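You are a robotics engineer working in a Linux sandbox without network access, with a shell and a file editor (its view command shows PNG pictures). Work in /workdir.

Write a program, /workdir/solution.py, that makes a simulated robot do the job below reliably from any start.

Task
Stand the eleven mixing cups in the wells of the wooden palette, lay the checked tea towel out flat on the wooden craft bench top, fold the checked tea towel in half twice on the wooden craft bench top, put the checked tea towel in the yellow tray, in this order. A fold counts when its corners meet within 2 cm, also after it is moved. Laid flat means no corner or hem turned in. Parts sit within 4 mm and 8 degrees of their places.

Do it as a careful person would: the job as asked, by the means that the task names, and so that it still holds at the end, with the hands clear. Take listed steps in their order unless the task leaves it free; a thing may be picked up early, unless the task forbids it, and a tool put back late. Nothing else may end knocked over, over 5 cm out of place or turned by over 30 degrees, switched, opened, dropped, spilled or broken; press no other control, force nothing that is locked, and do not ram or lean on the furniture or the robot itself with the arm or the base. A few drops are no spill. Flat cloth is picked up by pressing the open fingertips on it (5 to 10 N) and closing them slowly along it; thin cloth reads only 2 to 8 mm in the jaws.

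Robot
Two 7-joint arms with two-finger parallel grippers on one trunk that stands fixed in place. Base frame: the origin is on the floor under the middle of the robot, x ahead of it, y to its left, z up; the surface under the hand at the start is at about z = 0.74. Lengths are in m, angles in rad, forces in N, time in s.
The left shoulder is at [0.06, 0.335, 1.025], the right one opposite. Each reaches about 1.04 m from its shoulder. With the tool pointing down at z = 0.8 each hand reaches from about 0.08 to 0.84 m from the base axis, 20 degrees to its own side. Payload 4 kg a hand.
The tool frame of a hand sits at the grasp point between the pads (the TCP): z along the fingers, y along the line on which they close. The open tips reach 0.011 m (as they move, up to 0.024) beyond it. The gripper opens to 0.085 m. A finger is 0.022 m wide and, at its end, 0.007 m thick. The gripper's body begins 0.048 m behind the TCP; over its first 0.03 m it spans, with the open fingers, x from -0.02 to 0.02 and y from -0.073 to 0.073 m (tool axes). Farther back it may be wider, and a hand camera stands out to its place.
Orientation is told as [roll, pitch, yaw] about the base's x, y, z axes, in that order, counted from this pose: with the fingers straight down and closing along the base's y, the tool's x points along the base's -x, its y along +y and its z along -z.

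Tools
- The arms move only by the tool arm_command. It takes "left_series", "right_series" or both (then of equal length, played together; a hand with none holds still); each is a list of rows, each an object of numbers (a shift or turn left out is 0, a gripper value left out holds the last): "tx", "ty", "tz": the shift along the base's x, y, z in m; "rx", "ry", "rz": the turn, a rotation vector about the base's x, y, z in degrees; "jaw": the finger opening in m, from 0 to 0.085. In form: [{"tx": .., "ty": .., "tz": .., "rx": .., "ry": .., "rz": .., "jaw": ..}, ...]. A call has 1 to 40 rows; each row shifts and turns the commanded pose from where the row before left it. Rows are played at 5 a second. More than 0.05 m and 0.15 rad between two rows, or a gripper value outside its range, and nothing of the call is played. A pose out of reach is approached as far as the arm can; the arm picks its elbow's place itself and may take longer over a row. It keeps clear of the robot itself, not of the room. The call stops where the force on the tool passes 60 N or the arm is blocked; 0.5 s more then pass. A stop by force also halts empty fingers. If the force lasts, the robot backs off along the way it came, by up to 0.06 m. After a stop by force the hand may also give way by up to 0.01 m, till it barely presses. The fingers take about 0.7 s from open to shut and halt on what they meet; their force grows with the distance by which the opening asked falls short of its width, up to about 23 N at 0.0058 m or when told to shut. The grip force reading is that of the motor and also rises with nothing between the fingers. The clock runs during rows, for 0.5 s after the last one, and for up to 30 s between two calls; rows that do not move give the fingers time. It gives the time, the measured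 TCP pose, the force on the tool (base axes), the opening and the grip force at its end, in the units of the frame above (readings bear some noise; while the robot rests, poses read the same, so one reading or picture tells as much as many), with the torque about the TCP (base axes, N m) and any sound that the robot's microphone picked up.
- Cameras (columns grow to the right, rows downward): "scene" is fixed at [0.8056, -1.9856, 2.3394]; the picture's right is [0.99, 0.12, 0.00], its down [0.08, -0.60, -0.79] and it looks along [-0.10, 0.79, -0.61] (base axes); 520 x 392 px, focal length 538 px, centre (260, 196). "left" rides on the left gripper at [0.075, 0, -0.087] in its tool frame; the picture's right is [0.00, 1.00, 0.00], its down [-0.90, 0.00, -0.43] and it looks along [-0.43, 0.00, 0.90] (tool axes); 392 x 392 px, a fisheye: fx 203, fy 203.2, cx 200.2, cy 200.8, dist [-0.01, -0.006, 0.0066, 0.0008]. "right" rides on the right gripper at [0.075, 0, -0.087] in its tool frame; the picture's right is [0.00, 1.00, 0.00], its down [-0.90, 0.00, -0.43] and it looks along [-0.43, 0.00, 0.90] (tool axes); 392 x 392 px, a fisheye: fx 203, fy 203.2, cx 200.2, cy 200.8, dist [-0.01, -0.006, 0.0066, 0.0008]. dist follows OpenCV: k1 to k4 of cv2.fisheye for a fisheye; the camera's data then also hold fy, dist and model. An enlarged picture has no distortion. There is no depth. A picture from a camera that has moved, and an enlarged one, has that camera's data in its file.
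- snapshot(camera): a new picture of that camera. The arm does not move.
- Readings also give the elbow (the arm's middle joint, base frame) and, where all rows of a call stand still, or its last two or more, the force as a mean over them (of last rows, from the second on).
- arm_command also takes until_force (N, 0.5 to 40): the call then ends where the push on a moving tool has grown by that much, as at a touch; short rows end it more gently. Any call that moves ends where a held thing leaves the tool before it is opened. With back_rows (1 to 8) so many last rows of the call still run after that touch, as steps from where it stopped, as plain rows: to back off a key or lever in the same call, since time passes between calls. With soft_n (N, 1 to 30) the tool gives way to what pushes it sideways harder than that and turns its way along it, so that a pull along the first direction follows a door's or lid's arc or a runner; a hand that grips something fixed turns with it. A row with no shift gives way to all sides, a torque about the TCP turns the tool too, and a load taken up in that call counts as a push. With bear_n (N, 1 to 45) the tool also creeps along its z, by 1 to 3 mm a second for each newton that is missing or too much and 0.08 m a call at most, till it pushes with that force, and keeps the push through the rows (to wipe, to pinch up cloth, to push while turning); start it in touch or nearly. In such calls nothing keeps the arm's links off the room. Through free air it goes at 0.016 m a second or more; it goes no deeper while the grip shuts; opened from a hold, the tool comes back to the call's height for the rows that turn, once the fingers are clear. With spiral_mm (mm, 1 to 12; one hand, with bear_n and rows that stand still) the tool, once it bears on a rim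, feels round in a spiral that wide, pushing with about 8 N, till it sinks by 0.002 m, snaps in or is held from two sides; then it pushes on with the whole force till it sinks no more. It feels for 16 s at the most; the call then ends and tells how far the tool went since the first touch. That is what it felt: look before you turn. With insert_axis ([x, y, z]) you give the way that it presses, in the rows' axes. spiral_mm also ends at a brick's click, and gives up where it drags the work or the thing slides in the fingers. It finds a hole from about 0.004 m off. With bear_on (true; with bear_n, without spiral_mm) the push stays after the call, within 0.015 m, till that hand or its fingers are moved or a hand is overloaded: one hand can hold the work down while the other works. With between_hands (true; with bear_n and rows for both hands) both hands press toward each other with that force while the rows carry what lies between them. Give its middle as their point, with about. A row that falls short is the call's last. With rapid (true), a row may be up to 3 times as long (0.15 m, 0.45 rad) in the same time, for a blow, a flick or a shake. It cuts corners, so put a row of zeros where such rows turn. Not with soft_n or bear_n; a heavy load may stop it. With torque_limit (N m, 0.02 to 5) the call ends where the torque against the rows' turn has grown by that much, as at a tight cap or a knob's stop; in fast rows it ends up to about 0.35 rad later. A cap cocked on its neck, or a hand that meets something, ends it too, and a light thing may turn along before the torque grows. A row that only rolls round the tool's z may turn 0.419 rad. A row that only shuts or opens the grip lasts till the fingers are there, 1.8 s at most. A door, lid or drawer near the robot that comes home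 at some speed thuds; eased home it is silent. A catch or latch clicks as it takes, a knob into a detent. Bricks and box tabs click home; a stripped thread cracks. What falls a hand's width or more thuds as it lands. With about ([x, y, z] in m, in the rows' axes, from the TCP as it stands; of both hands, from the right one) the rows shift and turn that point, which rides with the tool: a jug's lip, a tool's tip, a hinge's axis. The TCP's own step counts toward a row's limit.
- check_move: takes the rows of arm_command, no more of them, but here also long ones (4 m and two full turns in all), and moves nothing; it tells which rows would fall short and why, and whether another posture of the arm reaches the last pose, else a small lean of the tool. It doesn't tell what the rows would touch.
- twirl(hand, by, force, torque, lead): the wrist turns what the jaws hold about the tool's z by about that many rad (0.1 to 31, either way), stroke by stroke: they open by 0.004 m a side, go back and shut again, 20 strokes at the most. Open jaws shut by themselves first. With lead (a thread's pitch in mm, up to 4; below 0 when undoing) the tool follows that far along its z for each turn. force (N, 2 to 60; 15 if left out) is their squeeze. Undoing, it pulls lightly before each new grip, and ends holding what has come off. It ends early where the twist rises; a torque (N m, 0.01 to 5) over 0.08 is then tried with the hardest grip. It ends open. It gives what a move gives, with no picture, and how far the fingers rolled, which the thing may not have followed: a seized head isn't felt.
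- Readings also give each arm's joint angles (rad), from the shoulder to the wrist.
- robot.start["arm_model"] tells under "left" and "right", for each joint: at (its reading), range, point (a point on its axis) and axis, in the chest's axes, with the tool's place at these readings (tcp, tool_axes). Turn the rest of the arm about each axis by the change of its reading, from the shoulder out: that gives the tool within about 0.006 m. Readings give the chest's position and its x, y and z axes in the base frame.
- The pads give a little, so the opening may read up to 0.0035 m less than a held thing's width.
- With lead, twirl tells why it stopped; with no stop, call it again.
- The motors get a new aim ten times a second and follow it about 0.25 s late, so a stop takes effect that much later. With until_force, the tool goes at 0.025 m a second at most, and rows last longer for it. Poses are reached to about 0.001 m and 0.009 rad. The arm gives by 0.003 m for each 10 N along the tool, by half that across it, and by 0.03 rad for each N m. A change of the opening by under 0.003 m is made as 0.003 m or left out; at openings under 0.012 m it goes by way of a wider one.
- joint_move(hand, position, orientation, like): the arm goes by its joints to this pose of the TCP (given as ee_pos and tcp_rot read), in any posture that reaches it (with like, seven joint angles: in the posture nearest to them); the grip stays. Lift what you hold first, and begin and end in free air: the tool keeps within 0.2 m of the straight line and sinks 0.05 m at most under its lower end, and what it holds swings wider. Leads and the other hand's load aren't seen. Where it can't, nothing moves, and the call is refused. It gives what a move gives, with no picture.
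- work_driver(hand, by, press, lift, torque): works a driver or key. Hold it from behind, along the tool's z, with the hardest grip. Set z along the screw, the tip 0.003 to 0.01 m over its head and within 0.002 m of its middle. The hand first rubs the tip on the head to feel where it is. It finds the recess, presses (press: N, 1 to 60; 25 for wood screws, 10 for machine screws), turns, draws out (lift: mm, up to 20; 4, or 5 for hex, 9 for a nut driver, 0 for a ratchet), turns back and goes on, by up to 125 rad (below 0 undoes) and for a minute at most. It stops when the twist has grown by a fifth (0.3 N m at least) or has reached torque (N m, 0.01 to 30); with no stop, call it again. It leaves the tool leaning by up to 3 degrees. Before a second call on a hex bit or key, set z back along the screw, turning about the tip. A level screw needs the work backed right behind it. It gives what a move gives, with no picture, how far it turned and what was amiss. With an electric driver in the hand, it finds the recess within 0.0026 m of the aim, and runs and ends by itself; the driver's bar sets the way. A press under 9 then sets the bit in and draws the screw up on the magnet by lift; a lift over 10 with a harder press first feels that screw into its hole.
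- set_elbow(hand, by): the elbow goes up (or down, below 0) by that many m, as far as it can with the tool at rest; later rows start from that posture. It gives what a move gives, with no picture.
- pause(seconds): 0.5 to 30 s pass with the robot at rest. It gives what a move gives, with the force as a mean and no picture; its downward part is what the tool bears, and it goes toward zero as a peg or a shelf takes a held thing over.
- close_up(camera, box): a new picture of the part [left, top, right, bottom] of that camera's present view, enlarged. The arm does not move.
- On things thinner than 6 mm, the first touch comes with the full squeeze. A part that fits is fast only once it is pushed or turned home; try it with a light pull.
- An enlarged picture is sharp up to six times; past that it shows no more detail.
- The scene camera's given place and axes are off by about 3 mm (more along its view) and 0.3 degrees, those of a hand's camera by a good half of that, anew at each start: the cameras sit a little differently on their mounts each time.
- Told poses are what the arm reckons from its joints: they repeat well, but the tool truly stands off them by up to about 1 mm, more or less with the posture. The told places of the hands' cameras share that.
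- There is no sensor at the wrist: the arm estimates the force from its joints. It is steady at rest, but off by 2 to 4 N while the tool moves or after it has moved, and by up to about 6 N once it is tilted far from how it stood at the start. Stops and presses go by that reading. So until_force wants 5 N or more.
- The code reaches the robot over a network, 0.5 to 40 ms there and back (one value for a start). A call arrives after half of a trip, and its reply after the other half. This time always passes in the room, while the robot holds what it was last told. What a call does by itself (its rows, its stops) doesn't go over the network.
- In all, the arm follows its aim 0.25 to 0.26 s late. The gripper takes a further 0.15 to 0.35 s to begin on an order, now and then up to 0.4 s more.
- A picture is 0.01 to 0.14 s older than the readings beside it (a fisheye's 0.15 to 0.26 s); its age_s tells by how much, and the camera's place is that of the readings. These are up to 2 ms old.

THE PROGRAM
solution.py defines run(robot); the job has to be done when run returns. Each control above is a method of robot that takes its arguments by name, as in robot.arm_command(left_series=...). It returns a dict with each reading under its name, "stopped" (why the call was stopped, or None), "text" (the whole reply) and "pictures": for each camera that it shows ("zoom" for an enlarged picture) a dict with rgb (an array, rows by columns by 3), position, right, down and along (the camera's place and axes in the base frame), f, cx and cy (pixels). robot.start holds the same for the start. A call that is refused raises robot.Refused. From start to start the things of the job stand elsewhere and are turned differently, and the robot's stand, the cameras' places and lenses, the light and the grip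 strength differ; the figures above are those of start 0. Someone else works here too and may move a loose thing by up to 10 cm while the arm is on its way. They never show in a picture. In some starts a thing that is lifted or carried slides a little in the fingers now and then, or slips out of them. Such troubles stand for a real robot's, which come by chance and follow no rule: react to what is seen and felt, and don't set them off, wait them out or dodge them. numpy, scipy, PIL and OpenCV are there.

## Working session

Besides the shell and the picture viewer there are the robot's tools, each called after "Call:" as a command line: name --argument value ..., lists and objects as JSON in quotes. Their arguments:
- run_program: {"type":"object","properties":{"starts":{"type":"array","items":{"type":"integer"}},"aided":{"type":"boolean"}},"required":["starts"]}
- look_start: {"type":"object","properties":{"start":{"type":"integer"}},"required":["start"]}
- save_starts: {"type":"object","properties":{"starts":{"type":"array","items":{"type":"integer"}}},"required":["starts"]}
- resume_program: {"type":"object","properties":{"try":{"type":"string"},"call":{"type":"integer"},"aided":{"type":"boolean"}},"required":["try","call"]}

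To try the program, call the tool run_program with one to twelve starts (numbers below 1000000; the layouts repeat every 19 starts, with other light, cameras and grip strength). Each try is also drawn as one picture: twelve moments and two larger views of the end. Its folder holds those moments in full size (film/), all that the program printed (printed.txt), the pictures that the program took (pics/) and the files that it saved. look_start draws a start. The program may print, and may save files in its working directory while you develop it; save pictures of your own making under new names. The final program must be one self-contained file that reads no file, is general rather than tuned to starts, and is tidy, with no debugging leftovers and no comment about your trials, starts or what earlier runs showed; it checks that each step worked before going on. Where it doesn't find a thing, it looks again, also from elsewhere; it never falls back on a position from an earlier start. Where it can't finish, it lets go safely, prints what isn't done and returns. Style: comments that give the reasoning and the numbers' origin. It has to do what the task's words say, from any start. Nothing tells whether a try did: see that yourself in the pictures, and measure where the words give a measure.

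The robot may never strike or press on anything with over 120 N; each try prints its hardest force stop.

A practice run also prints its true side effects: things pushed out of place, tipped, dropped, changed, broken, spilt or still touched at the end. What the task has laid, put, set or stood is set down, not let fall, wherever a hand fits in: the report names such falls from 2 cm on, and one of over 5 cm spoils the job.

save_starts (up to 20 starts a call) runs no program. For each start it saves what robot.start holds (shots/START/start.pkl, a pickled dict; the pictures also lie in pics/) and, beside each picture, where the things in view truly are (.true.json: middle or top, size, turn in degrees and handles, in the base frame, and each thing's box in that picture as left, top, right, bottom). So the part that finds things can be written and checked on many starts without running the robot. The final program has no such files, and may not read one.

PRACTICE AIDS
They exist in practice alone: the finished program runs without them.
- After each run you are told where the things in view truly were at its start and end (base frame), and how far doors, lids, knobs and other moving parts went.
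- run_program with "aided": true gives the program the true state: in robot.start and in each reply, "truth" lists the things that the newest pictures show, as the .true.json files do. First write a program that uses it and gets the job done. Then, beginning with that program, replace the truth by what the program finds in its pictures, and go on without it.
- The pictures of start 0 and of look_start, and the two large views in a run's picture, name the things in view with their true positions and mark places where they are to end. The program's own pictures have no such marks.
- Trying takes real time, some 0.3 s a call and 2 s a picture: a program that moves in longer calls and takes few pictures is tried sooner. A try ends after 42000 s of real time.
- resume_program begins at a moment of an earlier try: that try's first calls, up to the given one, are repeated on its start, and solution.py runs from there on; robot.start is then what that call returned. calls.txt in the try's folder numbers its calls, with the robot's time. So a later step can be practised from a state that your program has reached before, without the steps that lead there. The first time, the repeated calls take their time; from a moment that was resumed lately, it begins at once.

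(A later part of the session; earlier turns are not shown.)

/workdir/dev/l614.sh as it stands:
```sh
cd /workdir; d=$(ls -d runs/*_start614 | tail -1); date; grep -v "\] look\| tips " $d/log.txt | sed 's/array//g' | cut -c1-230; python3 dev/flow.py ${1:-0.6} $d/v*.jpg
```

```bash
cd /workdir; cat src/p0* src/p1*; cat dev/mock.py | head -120
```

```text
"""Stand eleven mixing cups in a palette, then spread, fold and put away a tea towel.

Everything is found with the two hand cameras: the scene camera stands somewhere else at
each start and may see next to nothing. Their pictures are projected onto level planes of
known height, which gives metric top views without any depth.

Lengths are in m, forces in N and angles in degrees, unless a comment says otherwise.
"""
import itertools
from dataclasses import dataclass, replace
from functools import cached_property

import cv2
import numpy as np
from scipy import ndimage
from scipy.optimize import least_squares, minimize
from scipy.spatial.transform import Rotation

HANDS = ("left", "right")
SIDE = {"left": 1, "right": -1}
OTHER = {"left": "right", "right": "left"}
UP = np.array([0.0, 0.0, 1.0])
BENCH_Z = 0.74  # from the robot's data sheet


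class Trouble(Exception):
    """A step did not go as planned; the caller may look again and retry."""


class Slipped(Trouble):
    """What a hand held has left its fingers."""


class OutOfSight(Trouble):
    """A picture does not show what it was taken for."""


def report(trouble):
    print(f"Trying again, because {trouble}.")
    log('TROUBLE', trouble)  # DEV


def unit(vector):
    vector = np.asarray(vector, float)
    return vector / max(np.linalg.norm(vector), 1e-12)


def direction(angle):
    """The level unit vector at this angle from the base's x."""
    return np.array([np.cos(np.radians(angle)), np.sin(np.radians(angle))])


def bearing(vector):
    return float(np.degrees(np.arctan2(vector[1], vector[0])))


def wrap(angle, about=0.0, period=360.0):
    """The equivalent of an angle that lies nearest to `about`."""
    return about + (angle - about + period / 2) % period - period / 2


def cross(a, b):
    return a[0] * b[1] - a[1] * b[0]


def at_height(xy, z):
    xy = np.asarray(xy, float)[..., :2]
    return np.concatenate([xy, np.full(xy.shape[:-1] + (1,), z)], axis=-1)


def climb(score, start, steps):
    """The parameters near `start` at which a score is highest; `steps` are the first strides."""
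    simplex = np.vstack([np.zeros(len(steps)), np.eye(len(steps))])
    best = minimize(lambda x: -score(start + x * steps), simplex[0], method="Nelder-Mead",
                    options={"initial_simplex": simplex, "xatol": 0.03, "fatol": 1.0})
    return start + best.x * steps
# ----------------------------------------------------------------------------------------
# Arms
#
# A pose is [x, y, z, heading, lean about x, lean about y] of the TCP. With no lean the
# fingers point down, the camera sits towards the heading and the jaws close across it.
# The heading is never wrapped, so a path cannot wind the wrist the wrong way round.
# ----------------------------------------------------------------------------------------

SHOULDER = {hand: np.array([0.06, 0.335 * SIDE[hand], 1.025]) for hand in HANDS}
UPPER_ARM, FOREARM, WRIST_TO_TCP = 0.421, 0.314, 0.310  # between the arm model's joints
WRIST_SPANS = 0.265, 0.722  # shoulder to wrist; the elbow's range allows 0.244 to 0.735
FINGER_WIDTH, FINGER_THICKNESS, JAW_MAX = 0.022, 0.007, 0.085
CAMERA_IN_TOOL = np.array([0.075, 0.0, -0.087])
ROW_KEYS = ("tx", "ty", "tz", "rx", "ry", "rz")
ROW_SHIFT, ROW_TURN, CALL_ROWS = 0.04, 8.3, 40  # inside arm_command's limits


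def tip_length(opening):
    """How far the fingertips reach beyond the TCP: they swing on an arc, fitted to the
    data sheet's 0.024 m when shut and 0.011 m when open."""
    return 0.024 - 0.055 + np.sqrt(0.055 ** 2 - (opening / 2 - 0.007) ** 2)


SHUT_TIP = (0.0, 0.0, tip_length(0.0))


def tool_axes(pose):
    lean = Rotation.from_rotvec([pose[4], pose[5], 0.0], degrees=True)
    turn = Rotation.from_euler("z", pose[3], degrees=True)
    return (lean * turn).as_matrix() @ np.diag([1.0, -1.0, -1.0])


def tool_pose(point, heading, lean=0.0, towards=None, offset=(0.0, 0.0, 0.0)):
    """The pose that puts `offset` (tool frame) at `point`, with the fingers swung by `lean`
    from straight down towards a bearing (by default the heading)."""
    x, y = lean * direction(heading if towards is None else towards)
    pose = np.array([0.0, 0.0, 0.0, heading, y, -x])
    pose[:3] = np.asarray(point, float) - tool_axes(pose) @ np.asarray(offset, float)
    return pose


def pose_of(position, axes, near_heading):
    """The pose that has these tool axes."""
    up = -axes[:, 2]
    lean = unit([-up[1], up[0], 0.0]) * np.arccos(np.clip(up[2], -1.0, 1.0))
    heading = bearing(Rotation.from_rotvec(-lean).apply(axes[:, 0]))
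    return np.array([*position, wrap(heading, near_heading), *np.degrees(lean[:2])])


def shifted(pose, x=0.0, y=0.0, z=0.0):
    return pose + np.array([x, y, z, 0.0, 0.0, 0.0])


def azimuth(hand, point):
    """The heading at which the last joint is in the middle of its range."""
    return bearing(np.asarray(point)[:2] - SHOULDER[hand][:2])


def wrist_offset(hand, pose):
    return pose[:3] - WRIST_TO_TCP * tool_axes(pose)[:, 2] - SHOULDER[hand]


def elbow_offset(wrist):
    """Where the elbow is when it points upward; both as seen from the shoulder."""
    span, along = np.linalg.norm(wrist), unit(wrist)
    cosine = min((UPPER_ARM ** 2 + span ** 2 - FOREARM ** 2) / (2 * UPPER_ARM * span), 1.0)
    return UPPER_ARM * (cosine * along + np.sqrt(1 - cosine ** 2) * unit(UP - along[2] * along))


def wrist_angles(hand, pose):
    """With the elbow up: how far the wrist is bent, and how far its last joint is turned."""
    wrist = wrist_offset(hand, pose)
    x, y, z = unit(wrist - elbow_offset(wrist)) @ tool_axes(pose)
    return bearing((z, np.hypot(x, y))), wrap(bearing((x, y)), pose[3] - azimuth(hand, pose))


def in_reach(hand, pose):
    """Whether elbow and wrist stay short of their ends; the wrist's is at 117 degrees."""
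    span = np.linalg.norm(wrist_offset(hand, pose))
    return WRIST_SPANS[0] < span < WRIST_SPANS[1] and wrist_angles(hand, pose)[0] < 109


def clearance(poses):
    """The gap between the two arms, whose own guard lets the cameras touch. Each arm is a
    chain of balls of 0.045 m radius; the one for the camera reaches 0.095 m from the axis."""
    balls = []
    for hand, pose in poses.items():
        wrist = wrist_offset(hand, pose)
        palm, camera = pose[:3] + [[0.0, 0.0, -0.05], [0.05, 0.0, -0.1]] @ tool_axes(pose).T
        joints = [palm, SHOULDER[hand] + wrist, SHOULDER[hand] + elbow_offset(wrist), SHOULDER[hand]]
        balls.append(np.vstack([camera, *(np.linspace(a, b, 12) for a, b in zip(joints, joints[1:]))]))
    return np.linalg.norm(balls[0][:, None] - balls[1], axis=-1).min() - 2 * 0.045


def drawn_in(hand, pose):
    """The nearest pose that the elbow's range allows: the straight way between two poses in
    reach may leave it."""
    wrist = wrist_offset(hand, pose)
    return shifted(pose, *(unit(wrist) * np.clip(np.linalg.norm(wrist), *WRIST_SPANS) - wrist))


def reaching_pose(hand, point, heading, offset):
    """A pose in free air, leaning away from the shoulder no more than the reach demands."""
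    for lean in sorted(range(-40, 65, 5), key=abs):
        pose = tool_pose(point, heading, lean, azimuth(hand, point), offset)
        if in_reach(hand, pose):
            return pose
    raise Trouble(f"the {hand} hand cannot reach {np.round(point, 2)}")


class Arms:
    """Absolute moves on top of arm_command's relative rows."""

    def __init__(self, robot):
        self.robot = robot
        self.readings = robot.start
        self.aim = {}      # the commanded pose, which the robot does not tell
        self.samples = {}  # how many readings that estimate rests on
        self.still = True
        if "t" not in self.readings: self.readings = robot.pause(seconds=0.5)  # DEV
        for hand in HANDS:
            self.resync(hand, 0.0)

    def call(self, control, **arguments):
        try:
            reply = getattr(self.robot, control)(**arguments)
        except self.robot.Refused as refusal:
            raise Trouble(f"{control} was refused: {refusal}") from refusal
        if "t" in reply:
            self.readings, self.still = reply, control == "pause"
        dev_call(control, arguments, reply)  # DEV
        return reply

    @property
    def time(self):
        return self.readings["t"]

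    def opening(self, hand):
        return self.readings[f"{hand}_gripper_width"]

    def force(self, hand):
        return np.array(self.readings[f"{hand}_wrist_force"])

    def pose(self, hand, near_heading=None):
        """The measured pose."""
        told = Rotation.from_euler("xyz", self.readings[f"{hand}_tcp_rot"]).as_matrix()
        return pose_of(self.readings[f"{hand}_ee_pos"], told @ np.diag([-1.0, 1.0, -1.0]),
                       self.aim[hand][3] if near_heading is None else near_heading)

    def resync(self, hand, near_heading=None):
        self.aim[hand] = self.pose(hand, near_heading)
        self.samples[hand] = 0

    def rows(self, paths, shift, turn):
        """Rows through the hands' waypoints, in step, and the pose that each row aims at."""
        aims = {hand: [self.aim[hand]] for hand in paths}
        for waypoints in zip(*(np.atleast_2d(path) for path in paths.values())):
            legs = [goal - aims[hand][-1] for hand, goal in zip(paths, waypoints)]
            need = max(max(np.linalg.norm(leg[:3]) / shift,
                           (abs(leg[3]) + np.linalg.norm(leg[4:])) / turn) for leg in legs)
            for hand, goal in zip(paths, waypoints):
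                poses = np.linspace(aims[hand][-1], goal, int(need) + 2)[1:]
                aims[hand].extend(drawn_in(hand, pose) for pose in poses)
        rows = {hand: [] for hand in paths}
        for hand, poses in aims.items():
            for a, b in zip(poses, poses[1:]):
                swing = Rotation.from_matrix(tool_axes(b) @ tool_axes(a).T)
                values = [*(b - a)[:3], *swing.as_rotvec(degrees=True)]
                rows[hand].append(dict(zip(ROW_KEYS, map(float, values))))
        return rows, aims

    def can_move(self, paths):
        rows, _ = self.rows(paths, 0.3, 45.0)
        reply = self.call("check_move", **{f"{hand}_series": rows[hand] for hand in paths})
        return not any("would fall short" in key for key in reply)

    def move(self, paths, jaw=(), step=ROW_SHIFT, rapid=False, **options):
        """Take each hand through its waypoints. Returns False if until_force ended the
        move, and raises Trouble if anything else kept a hand from arriving."""
        # Rapid rows turn no faster than others, since that would swing the elbow out.
        rows, aims = self.rows(paths, 2.5 * step if rapid else step, ROW_TURN)
        if rapid:
            options["rapid"] = True
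            for hand in paths:
                self.raise_elbow(hand)
        for hand in paths:
            widths = jaw.get(hand, ()) if isinstance(jaw, dict) else jaw
            for row, width in zip(rows[hand], np.atleast_1d(widths)):
                row["jaw"] = float(width)
        for first in range(0, len(next(iter(rows.values()))), CALL_ROWS):
            part = {f"{hand}_series": rows[hand][first:first + CALL_ROWS] for hand in paths}
            reply = self.call("arm_command", **part, **options)
            why = reply["stopped"] or next((f"{key}: {reply[key]}" for key in reply
                                            if "out of reach" in key), None)
            if why:
                for hand in paths:
                    passed = np.array(aims[hand][first:first + CALL_ROWS + 1])[:, 3]
                    self.resync(hand, (passed.min() + passed.max()) / 2)
                if "as much as was asked" in why:
                    return False
                raise (Slipped if "left the tool" in why else Trouble)(why)
        for hand in paths:
            if "bear_n" in options:  # the tool has crept off the path
                self.samples[hand] = 0
            # Readings scatter by 1 mm about the commanded pose, so they are averaged.
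            goal = aims[hand][-1]
            self.samples[hand] = min(self.samples[hand] + 1, 6)
            self.aim[hand] = goal + (self.pose(hand, goal[3]) - goal) / self.samples[hand]
        return True

    def raise_elbow(self, hand):
        """The elbow drifts as the arm picks its own posture, and a wall may stand 0.2 m beside it."""
        upright = SHOULDER[hand] + elbow_offset(wrist_offset(hand, self.pose(hand)))
        if np.linalg.norm(self.readings[f"{hand}_elbow"] - upright) > 0.08:
            log('  elbow', hand, self.readings[f"{hand}_elbow"] - upright)  # DEV
            self.call("set_elbow", hand=hand, by=0.1)

    def shift(self, hands, x=0.0, y=0.0, z=0.0, **options):
        return self.move({hand: shifted(self.aim[hand], x, y, z) for hand in hands}, **options)

    def set_jaws(self, hands, *widths, **options):
        """One standing row for each of the widths."""
        rows = [{"jaw": float(width)} for width in widths]
        reply = self.call("arm_command", **{f"{hand}_series": rows for hand in hands}, **options)
        if options or reply["stopped"]:
            for hand in hands:
                self.resync(hand)

    def settle(self):
        """Pictures are 0.25 s old, and that long before a move ends the hand is still under way."""
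        if not self.still:
            self.call("pause", seconds=0.7)

    def is_flipped(self, hand):
        """Whether the wrist has bent through straight, which turns its range round."""
        return np.cos(self.readings[f"{hand}_joint angles"][4]) < -0.5

    def go_home(self, hand):
        """Into a known posture, elbow up and every rolling joint near the middle of its
        range: the arms may start with the wrist wound almost to either of its ends."""
        self.call("joint_move", hand=hand, position=[0.42, 0.335 * SIDE[hand], 1.08],
                  orientation=[0.0, 0.0, np.pi], like=[0.0, 0.2, 0.0, 1.6, 0.0, 1.3, 0.0])
        self.resync(hand, 0.0)
# smoke test: python3 dev/mock.py START [flat|heap]  (runs /workdir/solution.py on a crude kinematic mock)
import sys,os,pickle,numpy as np,cv2,shutil
from scipy.spatial.transform import Rotation as Rot
sys.path[:0]=['/workdir','/workdir/dev']; import kin,json
S=int(sys.argv[1]); MODE=sys.argv[2] if len(sys.argv)>2 else 'heap'
d=f'/tmp/mock_start{S}'; shutil.rmtree(d,ignore_errors=True); os.makedirs(d); os.chdir(d)
import solution as so
T=kin.layout(S%19); B=np.array(T['cup board']['centre'][:2]); R0=np.diag([-1.,1,-1])
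class Robot:
    class Refused(Exception): pass
    def __init__(s):
        s.start=pickle.load(open(f'/workdir/shots/{S%19}/start.pkl','rb')); s.t=0; s.lays=0
        s.p={h:np.array(s.start[h+'_ee_pos']) for h in so.HANDS}; s.R={h:R0.copy() for h in so.HANDS}; s.w={h:0.085 for h in so.HANDS}; s.held={h:None for h in so.HANDS}
        s.tray=so.Rectangle(np.array(T['towel tray']['top'][:2]),T['towel tray']['yaw']+90,(0.27,0.22))
        s.cups=[dict(t,centre=np.array(t['centre'])) for t in json.load(open(f'/workdir/shots/{S%19}/pics/000_scene.true.json'))['things'] if 'mixing' in t['name']]
        s.stage=0
    def towel(s):
        m=np.array([max(B[0]-0.16,0.38)+0.1434,B[1]+0.39]); L,W=0.3904,0.2928; q=np.array([0.385+L/4,max(B[1]+0.135+0.323,0.115)+0.03-W/2])
        return [so.Rectangle(m-[0,0.15],40,(0.16,0.13)),so.Rectangle(m,40,(0.25,0.2)),so.Rectangle(m,0,(L,W)),so.Rectangle(m,92,(L,W)),so.Rectangle(np.array([0.565,min(m[1],q[1]-0.048)]),2,(L,W)),so.Rectangle(q,92,(W,L/2)),so.Rectangle(q-[0,0.073],2,(L/2,W/2)),so.Rectangle(s.tray.centre,s.tray.angle,(L/2,W/2))][min(s.stage,7)]
    def truth(s): return [dict(c,centre=c['centre'].tolist()) for c in s.cups]+[dict(name='wooden palette',centre=[B[0]+0.09,B[1],0.758],yaw=-90),dict(name='tea towel',own_corners=so.at_height(s.towel().corners,0.741).round(3).tolist(),lies_open=1,top_z=0.74)]
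    def read(s):
        r=dict(t=s.t,stopped=None,text='',pictures={})
        for h in so.HANDS: r.update({h+'_ee_pos':s.p[h].tolist(),h+'_tcp_rot':Rot.from_matrix(s.R[h]@R0.T).as_euler('xyz').tolist(),h+'_gripper_width':s.w[h],h+'_wrist_force':[0,0,0],h+'_joint angles':[0]*7,h+'_elbow':(so.SHOULDER[h]+so.elbow_offset(s.p[h]-0.31*s.R[h][:,2]-so.SHOULDER[h])).tolist()})
        return r
    def pause(s,seconds): assert 0.5<=seconds<=30; s.t+=seconds; return s.read()
    def track(s,k):
        from t_elbow import chain
        if not hasattr(s,'q'): s.q={h:np.array([0,0.2,0,1.6,0,1.3,0.]) for h in so.HANDS}
        p={h:s.p[h].copy() for h in so.HANDS}; R=dict(s.R); cl=9; m={h:[0,0,9,0,0,-9] for h in so.HANDS}
        for i in range(max(len(v) for q,v in k.items() if 'series' in q)):
            balls=[]
            for h in so.HANDS:
                r=k.get(h+'_series',[{}]*40)[i]; p[h]=p[h]+[r.get(q,0) for q in('tx','ty','tz')]; R[h]=Rot.from_rotvec(np.radians([r.get(q,0) for q in('rx','ry','rz')])).as_matrix()@R[h]
                for _ in range(5):
                    a,b,P,A=chain(h,s.q[h]); s.q[h]=s.q[h]+np.linalg.pinv(np.vstack([np.cross(A,a-P).T,A.T]))@np.r_[p[h]-a,Rot.from_matrix(R[h]@b.T).as_rotvec()]
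                w=p[h]-0.31*R[h][:,2]; q=s.q[h]; J=[p[h]-0.05*R[h][:,2],w,P[3],so.SHOULDER[h]]; balls.append(np.vstack([p[h]+R[h]@[0.05,0,-0.1],*(np.linspace(a,b,12) for a,b in zip(J,J[1:]))]))
                o=m[h]; m[h]=[max(o[0],np.linalg.norm(w-so.SHOULDER[h])),max(o[1],abs(q[4])),min(o[2],q[5]),max(o[3],q[5]),max(o[4],abs(q[6])),max(o[5],P[3][1])]
            cl=min(cl,np.linalg.norm(balls[0][:,None]-balls[1],axis=-1).min()-0.09)
        print(so.DEV['calls']+1,'clear %.3f'%cl,*[f"| {h[0]} {(p[h]+0.024*R[h][:,2]).round(3)} span,q5,q6,q6,q7,ely {np.round(m[h],2)}" for h in so.HANDS if h+'_series' in k])
    def set_elbow(s,hand,by): print('SET_ELBOW',hand); return s.read()
    def check_move(s,**k): json.dumps(k); return dict(stopped=None)
    def joint_move(s,hand,position,orientation,like=None): s.p[hand]=np.array(position); s.R[hand]=Rot.from_euler('xyz',orientation).as_matrix()@R0; s.t+=7; return s.read()
    def arm_command(s,**k):
        if os.environ.get('KIN'): s.track(k)
        json.dumps(k); m=3 if k.get('rapid') else 1; n={len(v) for q,v in k.items() if 'series' in q}; assert len(n)==1 and 1<=max(n)<=40; s.t+=0.5+0.2*max(n); rel=False
        for h in so.HANDS:
            for r in k.get(h+'_series',[]):
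                dp=np.array([r.get(q,0) for q in('tx','ty','tz')]); dr=np.radians([r.get(q,0) for q in('rx','ry','rz')])
                assert np.linalg.norm(dp)<=0.05*m and np.linalg.norm(dr)<=0.15*m,r
                s.p[h]=s.p[h]+dp; s.R[h]=Rot.from_rotvec(dr).as_matrix()@s.R[h]; g=s.p[h]+s.R[h][:,2]*0.016
                if s.held[h]=='tray': s.tray.angle+=np.degrees(dr[2]); s.tray.centre=g[:2]+0.108*s.tray.leftward[0]
                elif isinstance(s.held[h],dict): s.held[h]['centre']=g-[0,0,0.005]
                if 'jaw' in r:
                    assert 0<=r['jaw']<=0.085
                    c=min(s.cups,key=lambda c:np.linalg.norm(c['centre']-g))
                    if s.held[h] is None:
                        s.w[h]=r['jaw']
                        if r['jaw']<0.033 and np.linalg.norm(c['centre']-g)<0.012: s.held[h]=c; s.w[h]=0.033
                        elif r["jaw"]<0.002 and g[2]<0.79: s.held[h]='tray' if abs(s.tray.outside(g))<0.01 and g[2]<0.766 else 'cloth'; s.w[h]=0.003
                    elif r['jaw']>s.w[h]:
                        if isinstance(s.held[h],dict): s.held[h]['tilt']=0
                        s.stage=max(s.stage,3*(MODE=='flat' and s.held[h]=='tray')); rel|=s.held[h]=='cloth'; s.held[h]=None; s.w[h]=r['jaw']
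        s.stage+=rel or (s.stage==3 and 'bear_n' in k and abs(sum(r.get('rz',0) for r in k.get('left_series',[])))>45)
        return s.read()
    def render(s,h,xy,**cam):
        A=s.R[h]@np.array([[0,1,0],[-0.903,0,-0.43],[-0.43,0,0.903]]).T; e=s.p[h]+s.R[h]@[0.075,0,-0.087]; D=xy@A.T
        at=lambda z: e[:2]+D[...,:2]*((z-e[2])/np.minimum(D[...,2],-1e-6))[...,None]
        im=np.zeros(D.shape)+[60,58,62]; P=at(0.74); im[(P[...,0]>B[0]-0.21)&(P[...,1]<B[1]+1.02)]=[190,170,140]
        im[so.Rectangle(B,0,(0.35,0.27)).outside(at(0.751))<0]=[70,92,84]; im[s.tray.outside(at(0.764))<0]=[200,160,30]
        tw=s.towel(); P=at(0.742); U=(P-tw.corners[0])@tw.axes.T; m=tw.outside(P)<0; im[m]=np.array([[185,180,170],[175,144,136],[140,60,57]])[((U%0.0488)<0.0145).sum(-1)][m]
        pal=so.Rectangle(B+[0.09,0],90,(0.21,0.148)); P=at(0.765); im[pal.outside(P)<0]=[205,170,130]
        for w in so.well_centres(pal): im[np.linalg.norm(P-w,axis=-1)<0.017]=[150,120,88]
        for c in s.cups:
            for hh in np.linspace(0,0.026,9): im[np.linalg.norm(at(c['centre'][2]-0.013+hh)-c['centre'][:2],axis=-1)<0.015+hh/13]=[120,125,118]
            if c['centre'][2]+0.03<e[2]: r=np.linalg.norm(at(c['centre'][2]+0.013)-c['centre'][:2],axis=-1); im[r<0.017]=[205,200,192]; im[r<0.0147]=[140,136,130]
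        im=cv2.GaussianBlur(im,(0,0),0.7)+np.random.normal(0,1,im.shape)
        return dict(cam,rgb=np.uint8(im),position=e,right=A[:,0],down=A[:,1],along=A[:,2])
    def snapshot(s,camera):
        u,v=np.meshgrid((np.arange(392)-200)/203,(np.arange(392)-200)/203); r=np.hypot(u,v)+1e-9
        return dict(stopped=None,truth=s.truth(),pictures={camera:s.render(camera,np.dstack([u/r*np.sin(r),v/r*np.sin(r),np.cos(r)]),f=203,fy=203,cx=200,cy=200,dist=[0,0,0,0],model='fisheye')})
    def close_up(s,camera,box):
        camera=camera.replace('scene','left'); json.dumps(box); assert 0<=min(box) and max(box)<=392; q=(np.array([[box[i],box[j]] for i in(0,2) for j in(1,3)])-200)/203; r=np.linalg.norm(q,axis=1)[:,None]; q=q/r*np.tan(np.minimum(r,1.2))
        f=392/np.ptp(q,axis=0).max(); cx,cy=196-f*(q.max(0)+q.min(0))/2; u,v=np.meshgrid((np.arange(392)-cx)/f,(np.arange(392)-cy)/f)
        return dict(stopped=None,truth=s.truth(),pictures={'zoom':s.render(camera,np.dstack([u,v,u*0+1]),f=f,cx=cx,cy=cy)})
r=Robot()
if MODE=='exp':
    r.stage=3
    for h in so.HANDS: r.joint_move(h,[0.42,0.335*so.SIDE[h],1.08],[0,0,np.pi])
    r.start=r.read()
so.run(r); print('mock time',r.t); os.system(f'cut -c1-170 log.txt | tail -n {os.environ.get("N",25)}')
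```

```bash
cd /workdir; KIN=1 N=40 timeout 500 python3 dev/mock.py 614 exp 2>&1 | tail -70 | cut -c1-240
```

```text
[9 17s 6r] look [([0.403, -0.141], 1, 0.06), ([0.697, -0.13], 2, 0.06), ([0.39, 0.25], 0, 0.06), ([0.682, 0.259], 1, 0.07)] hems [6.0, 8.0, 6.0, 8.0, 8.0, 6.0, 6.0, 8.0]
[9 17s 6r]   TRUE  [[0.697, -0.13, 0.741], [0.683, 0.26, 0.741], [0.39, 0.25, 0.741], [0.404, -0.14, 0.741]] 1 0.74
[10 17s 6r]   ridge [('left', array([0.442 , 0.0564]), 2, 0), ('right', array([0.6447, 0.0635]), 2, 0)]
[13 26s 6r] pinched [('left', array([0.442 , 0.0564]), 0.003, array([0, 0, 0]), 0.7666415568635496), ('right', array([0.6447, 0.0635]), 0.003, array([0, 0, 0]), 0.7666415
[14 26s 6r]   lifted [0.003, 0.003]
[15 33s 6r]   tips [array([0.274 , 0.0863, 0.9542]), array([ 0.274 , -0.1165,  0.9542])] [0.003, 0.003]
[15 33s 6r]   TRUE carried [[0.697, -0.13, 0.741], [0.683, 0.26, 0.741], [0.39, 0.25, 0.741], [0.404, -0.14, 0.741]] 1 0.74
[16 37s 6r]   tips [array([0.5532, 0.0863, 0.758 ]), array([ 0.5532, -0.1165,  0.758 ])] [0.003, 0.003]
[16 37s 6r]   TRUE carried [[0.697, -0.13, 0.741], [0.683, 0.26, 0.741], [0.39, 0.25, 0.741], [0.404, -0.14, 0.741]] 1 0.74
[16 37s 6r] RIDGE -91.9886 [('left', array([0.442 , 0.0564]), 1.9886307460895978, 0), ('right', array([0.6447, 0.0635]), 1.9886307460895978, 0)] [ 0.5532 -0.0151]
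[18 41s 6r] no scene shot KeyError('scene')
[20 41s 8r]   TRUE hang [[0.697, -0.13, 0.741], [0.683, 0.26, 0.741], [0.39, 0.25, 0.741], [0.404, -0.14, 0.741]] 1 0.74
[21 41s 8r] GAP 0.038
[23 44s 8r] no scene shot KeyError('scene')
[25 44s 9r]   TRUE half [[0.697, -0.13, 0.741], [0.683, 0.26, 0.741], [0.39, 0.25, 0.741], [0.404, -0.14, 0.741]] 1 0.74
[27 47s 9r] no scene shot KeyError('scene')
[29 47s 10r]   TRUE closed [[0.697, -0.13, 0.741], [0.683, 0.26, 0.741], [0.39, 0.25, 0.741], [0.404, -0.14, 0.741]] 1 0.74
[29 47s 10r] [(array([ 0.55  , -0.0875,  0.965 ]), 0.003, array([0, 0, 0])), (array([ 0.55  , -0.1255,  0.965 ]), 0.003, array([0, 0, 0]))]
[31 50s 10r] no scene shot KeyError('scene')
[33 50s 12r]   TRUE touch [[0.697, -0.13, 0.741], [0.683, 0.26, 0.741], [0.39, 0.25, 0.741], [0.404, -0.14, 0.741]] 1 0.74
[35 54s 12r] no scene shot KeyError('scene')
[37 54s 13r]   TRUE laid [[0.697, -0.13, 0.741], [0.683, 0.26, 0.741], [0.39, 0.25, 0.741], [0.404, -0.14, 0.741]] 1 0.74
[37 54s 13r] [(array([0.55  , 0.1817, 0.752 ]), 0.003, array([0, 0, 0])), (array([0.55  , 0.1627, 0.7849]), 0.003, array([0, 0, 0]))]
[39 58s 13r]   ELBOW y 0.4604
[40 59s 13r] no scene shot KeyError('scene')
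[42 59s 15r]   TRUE leftoff [[0.375, -0.19, 0.741], [0.765, -0.176, 0.741], [0.755, 0.117, 0.741], [0.365, 0.103, 0.741]] 1 0.74
[45 62s 16r]   TRUE down [[0.375, -0.19, 0.741], [0.765, -0.176, 0.741], [0.755, 0.117, 0.741], [0.365, 0.103, 0.741]] 1 0.74
[58 75s 21r] look [([0.381, 0.152], 0, 0.04), ([0.391, -0.136], 1, 0.05), ([0.574, 0.159], 1, 0.05), ([0.584, -0.129], 2, 0.06)] hems [4.0, 6.0, 4.0, 6.0, 4.0, 6.0, 4.0, 
[58 75s 21r]   TRUE  [[0.585, -0.131, 0.741], [0.575, 0.161, 0.741], [0.38, 0.155, 0.741], [0.39, -0.138, 0.741]] 1 0.74
[58 75s 21r] RESULT [195. 195.] share 0.484 body [0. 0.] box [289. 193.]
3 clear 0.211 | l [0.42  0.34  1.006] span,q5,q6,q6,q7,ely [0.51 0.02 1.24 1.39 1.58 0.34] | r [ 0.57  -0.016  1.059] span,q5,q6,q6,q7,ely [ 0.71  0.25  1.41  1.79  0.92 -0.21]
11 clear 0.024 | l [0.442 0.056 0.828] span,q5,q6,q6,q7,ely [0.49 0.05 0.84 1.2  1.37 0.34] | r [0.645 0.063 0.828] span,q5,q6,q6,q7,ely [ 0.72  0.24  1.51  1.74  0.8  -0.12]
12 clear 0.026 | l [0.442 0.056 0.743] span,q5,q6,q6,q7,ely [0.48 0.04 0.62 0.75 0.62 0.18] | r [0.645 0.063 0.743] span,q5,q6,q6,q7,ely [ 0.72  0.07  1.32  1.43  0.58 -0.12]
13 clear 0.032 | l [0.442 0.056 0.743] span,q5,q6,q6,q7,ely [0.48 0.04 0.62 0.62 0.62 0.16] | r [0.645 0.063 0.743] span,q5,q6,q6,q7,ely [ 0.71  0.07  1.32  1.32  0.58 -0.12]
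14 clear 0.030 | l [0.442 0.056 0.763] span,q5,q6,q6,q7,ely [0.48 0.04 0.64 0.67 0.62 0.17] | r [0.645 0.063 0.763] span,q5,q6,q6,q7,ely [ 0.71  0.07  1.34  1.36  0.58 -0.12]
15 clear 0.027 | l [0.274 0.086 0.954] span,q5,q6,q6,q7,ely [0.52 0.13 0.71 1.32 0.91 0.28] | r [ 0.274 -0.116  0.954] span,q5,q6,q6,q7,ely [ 0.72  0.23  1.34  1.68  2.03 -0.12]
16 clear 0.063 | l [0.553 0.086 0.758] span,q5,q6,q6,q7,ely [0.66 0.12 1.24 1.42 1.15 0.27] | r [ 0.553 -0.116  0.758] span,q5,q6,q6,q7,ely [ 0.65  0.26  1.25  1.41  2.   -0.18]
17 clear 0.061 | l [0.47  0.086 0.965] span,q5,q6,q6,q7,ely [0.63 0.1  0.97 1.31 1.13 0.26] | r [ 0.47  -0.114  0.965] span,q5,q6,q6,q7,ely [ 0.62  0.25  0.95  1.3   1.94 -0.19]
22 clear 0.061 | l [ 0.518 -0.003  0.965] span,q5,q6,q6,q7,ely [0.55 0.16 0.9  1.2  1.93 0.29] | r [ 0.518 -0.137  0.965] span,q5,q6,q6,q7,ely [ 0.53  0.29  0.91  1.18  1.83 -0.23]
26 clear 0.021 | l [ 0.55  -0.088  0.965] span,q5,q6,q6,q7,ely [0.59 0.09 0.8  0.89 2.43 0.33] | r [ 0.55  -0.125  0.965] span,q5,q6,q6,q7,ely [ 0.53  0.53  0.92  1.05  0.48 -0.31]
30 clear 0.017 | l [ 0.55  -0.008  0.889] span,q5,q6,q6,q7,ely [0.57 0.04 0.53 0.82 2.78 0.43] | r [ 0.55  -0.034  0.916] span,q5,q6,q6,q7,ely [ 0.56  0.48  0.98  1.03  0.33 -0.26]
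34 clear 0.014 | l [0.55  0.181 0.752] span,q5,q6,q6,q7,ely [0.49 0.13 0.46 0.54 3.16 0.59] | r [0.55  0.163 0.784] span,q5,q6,q6,q7,ely [ 0.64  0.29  0.87  0.96  0.65 -0.11]
38 clear 0.014 | l [0.55  0.181 0.752] span,q5,q6,q6,q7,ely [0.48 0.13 0.54 0.54 3.16 0.59]
39 clear 0.023 | l [0.55  0.321 0.872] span,q5,q6,q6,q7,ely [0.53 0.13 0.57 1.02 3.23 0.64]
43 clear 0.084 | r [0.48  0.085 0.754] span,q5,q6,q6,q7,ely [0.72 0.18 1.1  1.76 0.88 0.01]
46 clear 0.084 | r [0.48  0.085 0.754] span,q5,q6,q6,q7,ely [0.72 0.05 1.76 1.76 0.88 0.01]
47 clear 0.085 | r [0.453 0.094 0.846] span,q5,q6,q6,q7,ely [0.72 0.06 1.77 1.89 0.9  0.02]
48 clear -0.046 | l [0.42  0.34  1.006] span,q5,q6,q6,q7,ely [0.52 0.11 1.01 1.25 3.13 0.62]
49 clear -0.030 | l [0.42  0.34  1.006] span,q5,q6,q6,q7,ely [0.48 0.11 1.25 1.25 1.48 0.37] | r [0.52  0.027 0.929] span,q5,q6,q6,q7,ely [ 0.71  0.12  1.32  1.83  0.84 -0.  ]
52 clear 0.199 | l [0.42  0.34  1.006] span,q5,q6,q6,q7,ely [0.48 0.11 1.25 1.25 1.48 0.37] | r [ 0.483 -0.079  0.929] span,q5,q6,q6,q7,ely [ 0.59  0.11  1.15  1.23  0.95 -0.22]
mock time 74.60000000000004
```

Call:
resume_program --try "061_start614" --call 105 --aided true

```text
start 614: the program ran to its end; ended at 216 s after 56 calls; force stops 0; side effects: towel tray was pushed out of place; picture: runs/062_start614/film.png
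truly, at the start (base frame, m): mixing cup middle [0.37, -0.241, 0.758], turned -164.0 degrees; mixing cup middle [0.418, -0.297, 0.764], turned -90.0 degrees; mixing cup middle [0.429, -0.344, 0.764], turned -93.0 degrees; mixing cup middle [0.418, -0.429, 0.764], turned -90.0 degrees; mixing cup middle [0.476, -0.244, 0.764], turned -93.0 degrees; mixing cup middle [0.474, -0.33, 0.764], turned -90.0 degrees; mixing cup middle [0.474, -0.396, 0.764], turned -90.0 degrees; mixing cup middle [0.459, -0.493, 0.756], turned 177.0 degrees; mixing cup middle [0.53, -0.297, 0.764], turned -90.0 degrees; mixing cup middle [0.53, -0.363, 0.764], turned -90.0 degrees; mixing cup middle [0.53, -0.429, 0.764], turned -90.0 degrees; checked tea towel middle [0.577, -0.058, 0.756], its own corners [[0.531, -0.104, 0.741], [0.517, 0.024, 0.741], [0.614, 0.053, 0.741], [0.62, -0.137, 0.741]], 29% lying open; towel tray top [0.552, 0.28, 0.744], turned -86.0 degrees; cup board middle [0.56, -0.33, 0.748], turned -90.0 degrees; wooden palette middle [0.65, -0.33, 0.758], turned -90.0 degrees; yellow tray middle [0.552, 0.28, 0.752], turned -86.0 degrees
truly, at the end (base frame, m): mixing cup middle [0.37, -0.241, 0.758], turned -164.0 degrees; mixing cup middle [0.418, -0.297, 0.764], turned -90.0 degrees; mixing cup middle [0.429, -0.344, 0.764], turned -93.0 degrees; mixing cup middle [0.418, -0.429, 0.764], turned -90.0 degrees; mixing cup middle [0.476, -0.244, 0.764], turned -93.0 degrees; mixing cup middle [0.474, -0.33, 0.764], turned -90.0 degrees; mixing cup middle [0.474, -0.396, 0.764], turned -90.0 degrees; mixing cup middle [0.459, -0.493, 0.756], turned 177.0 degrees; mixing cup middle [0.53, -0.297, 0.764], turned -90.0 degrees; mixing cup middle [0.53, -0.363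, 0.764], turned -90.0 degrees; mixing cup middle [0.53, -0.429, 0.764], turned -90.0 degrees; checked tea towel middle [0.509, 0.055, 0.746], its own corners [[0.614, 0.014, 0.741], [0.618, 0.016, 0.743], [0.625, 0.039, 0.742], [0.604, 0.016, 0.744]], 27% lying open; wooden craft bench top top [0.745, -0.005, 0.74], turned -90.0 degrees; towel tray top [0.553, 0.424, 0.744], turned -90.0 degrees; yellow tray middle [0.553, 0.424, 0.752], turned -90.0 degrees
```

```bash
cd /workdir; sh dev/l614.sh 0.8
```

```text
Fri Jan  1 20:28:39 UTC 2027
[9 150s 7r]   TRUE  [[0.689, 0.232, 0.741], [0.691, -0.159, 0.741], [0.406, -0.172, 0.741], [0.395, 0.218, 0.741]] 0.98 0.75
[10 150s 8r]   ridge [('left', ([0.6464, 0.0348]), 2, 0), ('right', ([0.4452, 0.027 ]), 2, 0)]
[13 166s 86r] pinched [('left', ([0.6464, 0.0348]), 0.0024, ([-0.9, -1. ,  9.7]), 0.7651), ('right', ([0.4452, 0.027 ]), 0.002, ([-1.2, -0.4,  8.9]), 0.7648)]
[14 167s 93r]   lifted [0.0024, 0.002]
[15 173s 151r]   TRUE carried [[0.248, 0.13, 0.775], [0.268, 0.121, 0.772], [0.275, -0.163, 0.773], [0.258, -0.143, 0.777]] 0.11 0.968
[16 178s 194r]   TRUE carried [[0.373, 0.13, 0.743], [0.374, 0.126, 0.741], [0.381, -0.17, 0.741], [0.382, -0.162, 0.743]] 0.49 0.773
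[16 178s 194r] RIDGE 87.7929 [('left', ([0.6464, 0.0348]), 2.2071424816760157, 0), ('right', ([0.4452, 0.027 ]), 2.2071424816759873, 0)] [ 0.5532 -0.0151]
[22 182s 242r]   TRUE hang [[0.45, 0.131, 0.784], [0.468, 0.124, 0.783], [0.47, -0.166, 0.785], [0.467, -0.153, 0.787]] 0.08 0.981
[23 182s 242r] GAP 0.038
[28 186s 276r]   TRUE half [[0.541, 0.05, 0.786], [0.554, 0.027, 0.787], [0.576, -0.164, 0.791], [0.557, -0.158, 0.787]] 0.1 0.98
[33 190s 305r]   TRUE closed [[0.596, -0.039, 0.789], [0.598, -0.086, 0.79], [0.61, -0.12, 0.791], [0.599, -0.112, 0.788]] 0.09 0.979
[33 190s 305r] [(([ 0.5499, -0.0877,  0.965 ]), 0.0024, ([-1.3, -0.5,  1.3])), (([ 0.5507, -0.1255,  0.9652]), 0.002, ([-1. , -0.4,  1. ]))]
[38 193s 336r]   TRUE touch [[0.592, -0.033, 0.741], [0.599, -0.042, 0.746], [0.617, -0.036, 0.744], [0.593, -0.053, 0.741]] 0.12 0.932
[39 196s 368r]   ELBOW y 0.5169
[43 198s 381r]   TRUE laid [[0.609, 0.008, 0.741], [0.613, 0.009, 0.743], [0.631, 0.023, 0.742], [0.606, 0.006, 0.743]] 0.26 0.803
[43 198s 381r] [(([0.5511, 0.182 , 0.7525]), 0.0024, ([-0.6, -1.3,  2.3])), (([0.55  , 0.1624, 0.7844]), 0.002, ([-0.2, -1. ,  0.2]))]
[45 202s 406r]   ELBOW y 0.542
[49 203s 415r]   TRUE leftoff [[0.609, 0.008, 0.741], [0.613, 0.009, 0.743], [0.631, 0.022, 0.742], [0.606, 0.006, 0.743]] 0.26 0.803
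[52 208s 465r]   TRUE down [[0.614, 0.014, 0.741], [0.618, 0.016, 0.743], [0.625, 0.039, 0.741], [0.604, 0.017, 0.744]] 0.27 0.776
[54 211s 484r]   elbow left [-0.0374  0.0818 -0.0188]
[56 216s 489r]   !! arm_command  left hand out of reach, approached as far as the arm can: row 12 (row 12: the arm would meet the other arm; short by 0.01 m and 0.087 rad)
[56 216s 489r] CRASH  "solution.py", line 2340, in experiment
    close_book(hands, ridge, end)
    ~~~~~~~~~~^^^^^^^^^^^^^^^^^^^
  File "solution.py", line 2334, in close_book
    hands.held.clear(); hands.rest('left')
                        ~~~~~~~~~~^^^^^^^^
  File "solution.py", line 1498, in rest
    self.arms.move({hand: resting_pose(hand, -90 * SIDE[hand])}, rapid=True)
    ~~~~~~~~~~~~~~^^^^^^^^^^^^^^^^^^^^^^^^^^^^^^^^^^^^^^^^^^^^^^^^^^^^^^^^^^
  File "solution.py", line 279, in move
    raise (Slipped if "left the tool" in why else Trouble)(why)
<run_path>.Trouble: left hand out of reach, approached as far as the arm can: row 12 (row 12: the arm would meet the other arm; short by 0.01 m and 0.087 rad)

(1264, 1835, 3)
```

View /workdir/view/m.jpg

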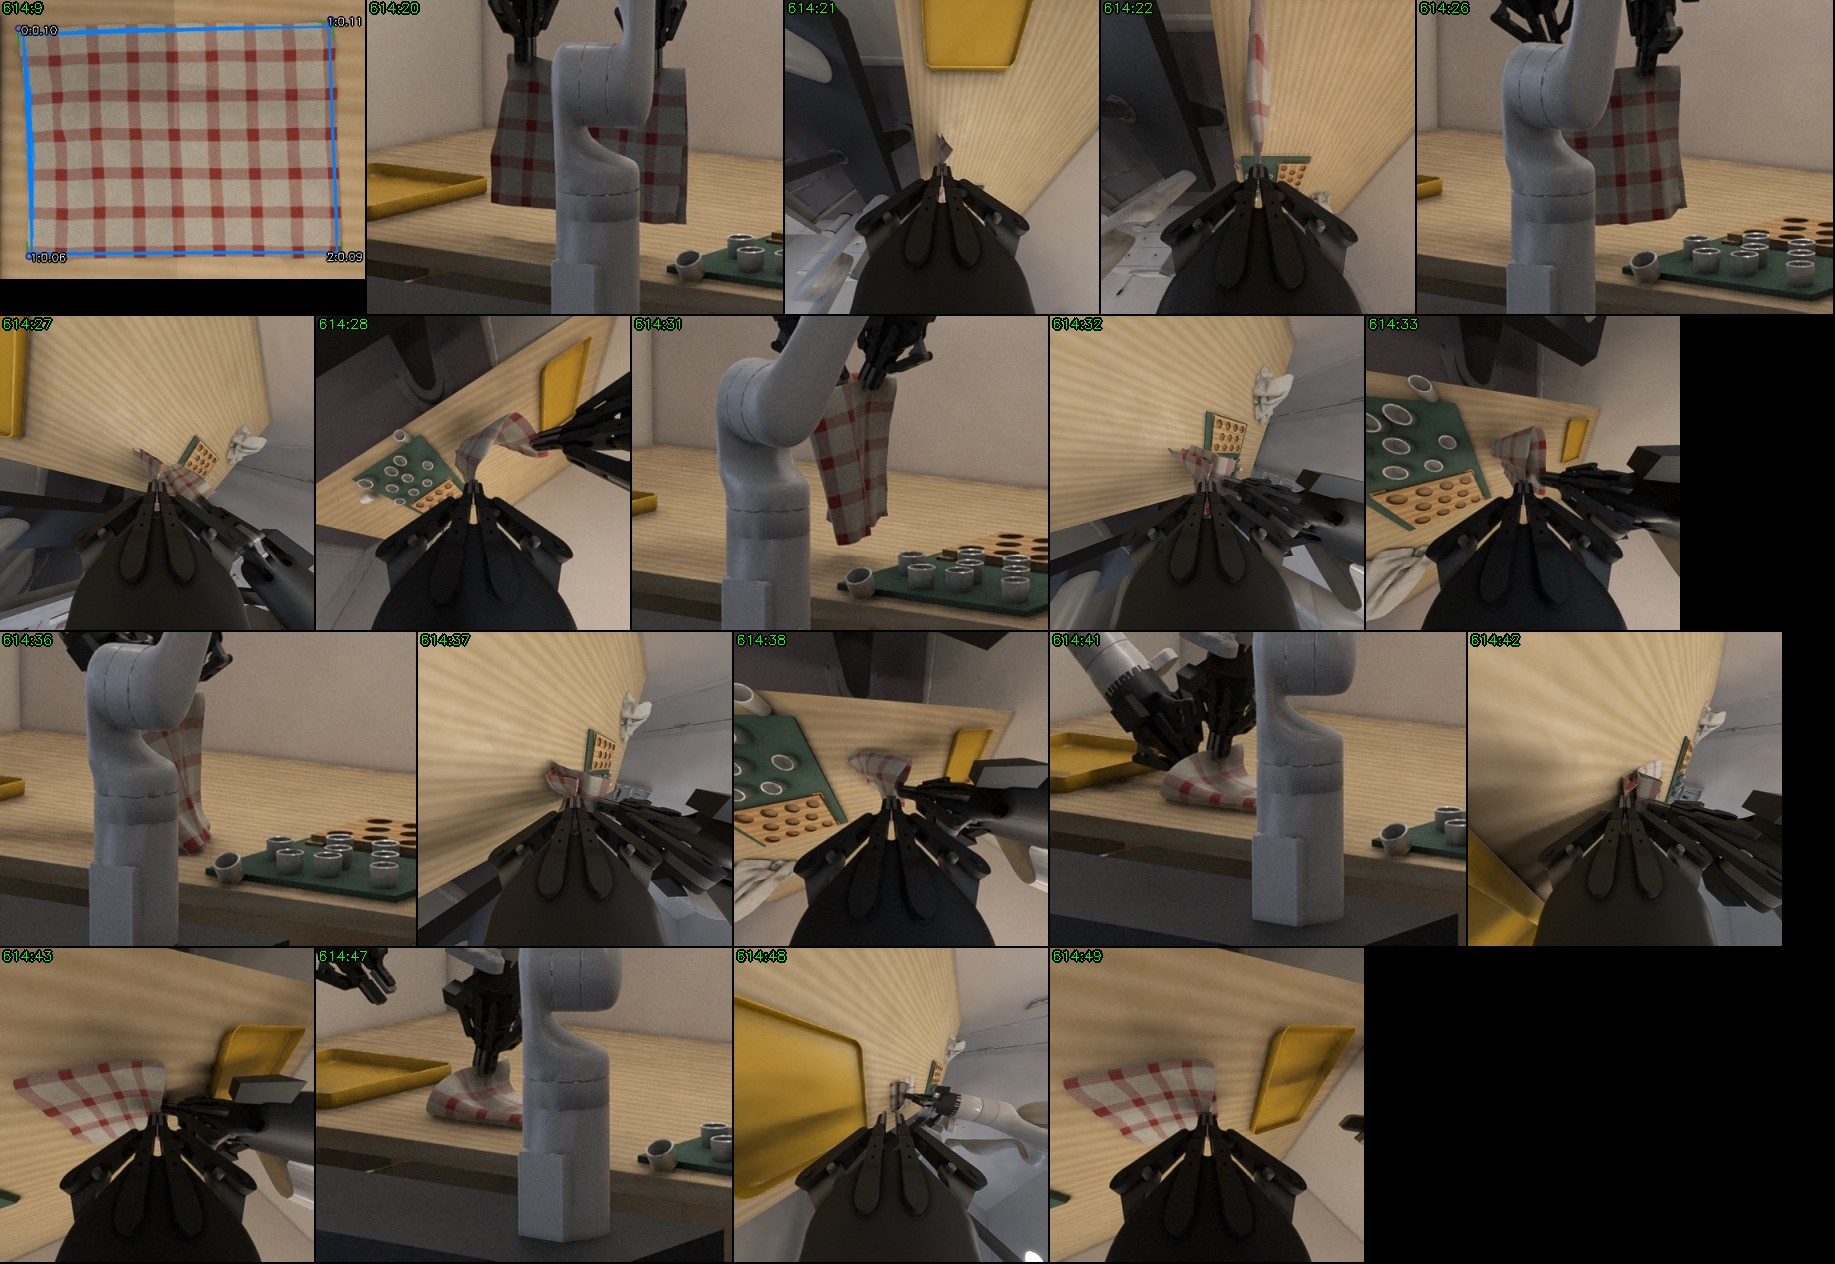

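```bash
cd /workdir; ls runs/062_start614 runs/062_start614/film runs/062_start614/pics; sed -n 100,175p runs/062_start614/calls.txt | cut -c1-150
```

```text
runs/062_start614:
calls.txt
d001_towel.pkl
film
film.png
log.txt
pics
printed.txt
solution.py
v001_towel_9.jpg
v002_scene_20.jpg
v003_hang_21.jpg
v004_hang_22.jpg
v005_scene_26.jpg
v006_half_27.jpg
v007_half_28.jpg
v008_scene_31.jpg
v009_closed_32.jpg
v010_closed_33.jpg
v011_scene_36.jpg
v012_touch_37.jpg
v013_touch_38.jpg
v014_scene_41.jpg
v015_laid_42.jpg
v016_laid_43.jpg
v017_scene_47.jpg
v018_leftoff_48.jpg
v019_leftoff_49.jpg

runs/062_start614/film:
00_0s.png
01_23s.png
02_34s.png
03_52s.png
04_70s.png
05_87s.png
06_101s.png
07_127s.png
08_142s.png
09_178s.png
10_192s.png
11_216s.png

runs/062_start614/pics:
126_zoom.json
126_zoom.png
127_left.json
127_left.png
128_right.json
128_right.png
132_right.json
132_right.png
133_zoom.json
133_zoom.png
134_zoom.json
134_zoom.png
135_zoom.json
135_zoom.png
136_zoom.json
136_zoom.png
148_scene.json
148_scene.png
149_zoom.json
149_zoom.png
150_zoom.json
150_zoom.png
151_zoom.json
151_zoom.png
155_zoom.json
155_zoom.png
156_zoom.json
156_zoom.png
157_zoom.json
157_zoom.png
160_zoom.json
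160_zoom.png
161_zoom.json
161_zoom.png
162_zoom.json
162_zoom.png
166_zoom.json
166_zoom.png
167_zoom.json
167_zoom.png
168_zoom.json
168_zoom.png
171_zoom.json
171_zoom.png
172_zoom.json
172_zoom.png
173_zoom.json
173_zoom.png
178_zoom.json
178_zoom.png
179_zoom.json
179_zoom.png
180_zoom.json
180_zoom.png
183_right.json
183_right.png
100 147.3 s pause
101 147.3 s snapshot
102 147.5 s close_up
103 147.5 s close_up
104 147.5 s close_up
105 147.6 s close_up
106 147.6 s snapshot
107 147.6 s snapshot
108 149.1 s arm_command
109 150.3 s pause
110 150.3 s snapshot
111 150.5 s close_up
112 150.5 s close_up
113 150.5 s close_up
114 150.5 s close_up
115 151.1 s check_move
116 154.1 s arm_command
117 155.4 s arm_command
118 165.9 s arm_command
119 166.8 s arm_command
120 173.3 s arm_command
121 178.0 s arm_command
122 180.9 s arm_command
123 182.1 s pause
124 182.2 s snapshot
125 182.2 s close_up
126 182.2 s close_up
127 182.2 s close_up
128 182.2 s check_move
129 185.0 s arm_command
130 186.2 s pause
131 186.2 s close_up
132 186.2 s close_up
133 186.2 s close_up
134 188.6 s arm_command
135 189.8 s pause
136 189.8 s close_up
137 189.8 s close_up
138 189.8 s close_up
139 191.8 s arm_command
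140 193.0 s pause
141 193.0 s close_up
142 193.0 s close_up
143 193.0 s close_up
144 196.5 s arm_command
145 197.7 s pause
146 197.8 s close_up
147 197.8 s close_up
148 197.8 s close_up
149 199.1 s arm_command
150 202.2 s arm_command
151 203.4 s pause
152 203.5 s close_up
153 203.5 s close_up
154 203.5 s close_up
155 206.4 s arm_command
156 207.7 s pause
157 207.7 s snapshot
158 208.8 s arm_command
159 211.3 s arm_command
160 212.8 s set_elbow
161 215.7 s arm_command
```

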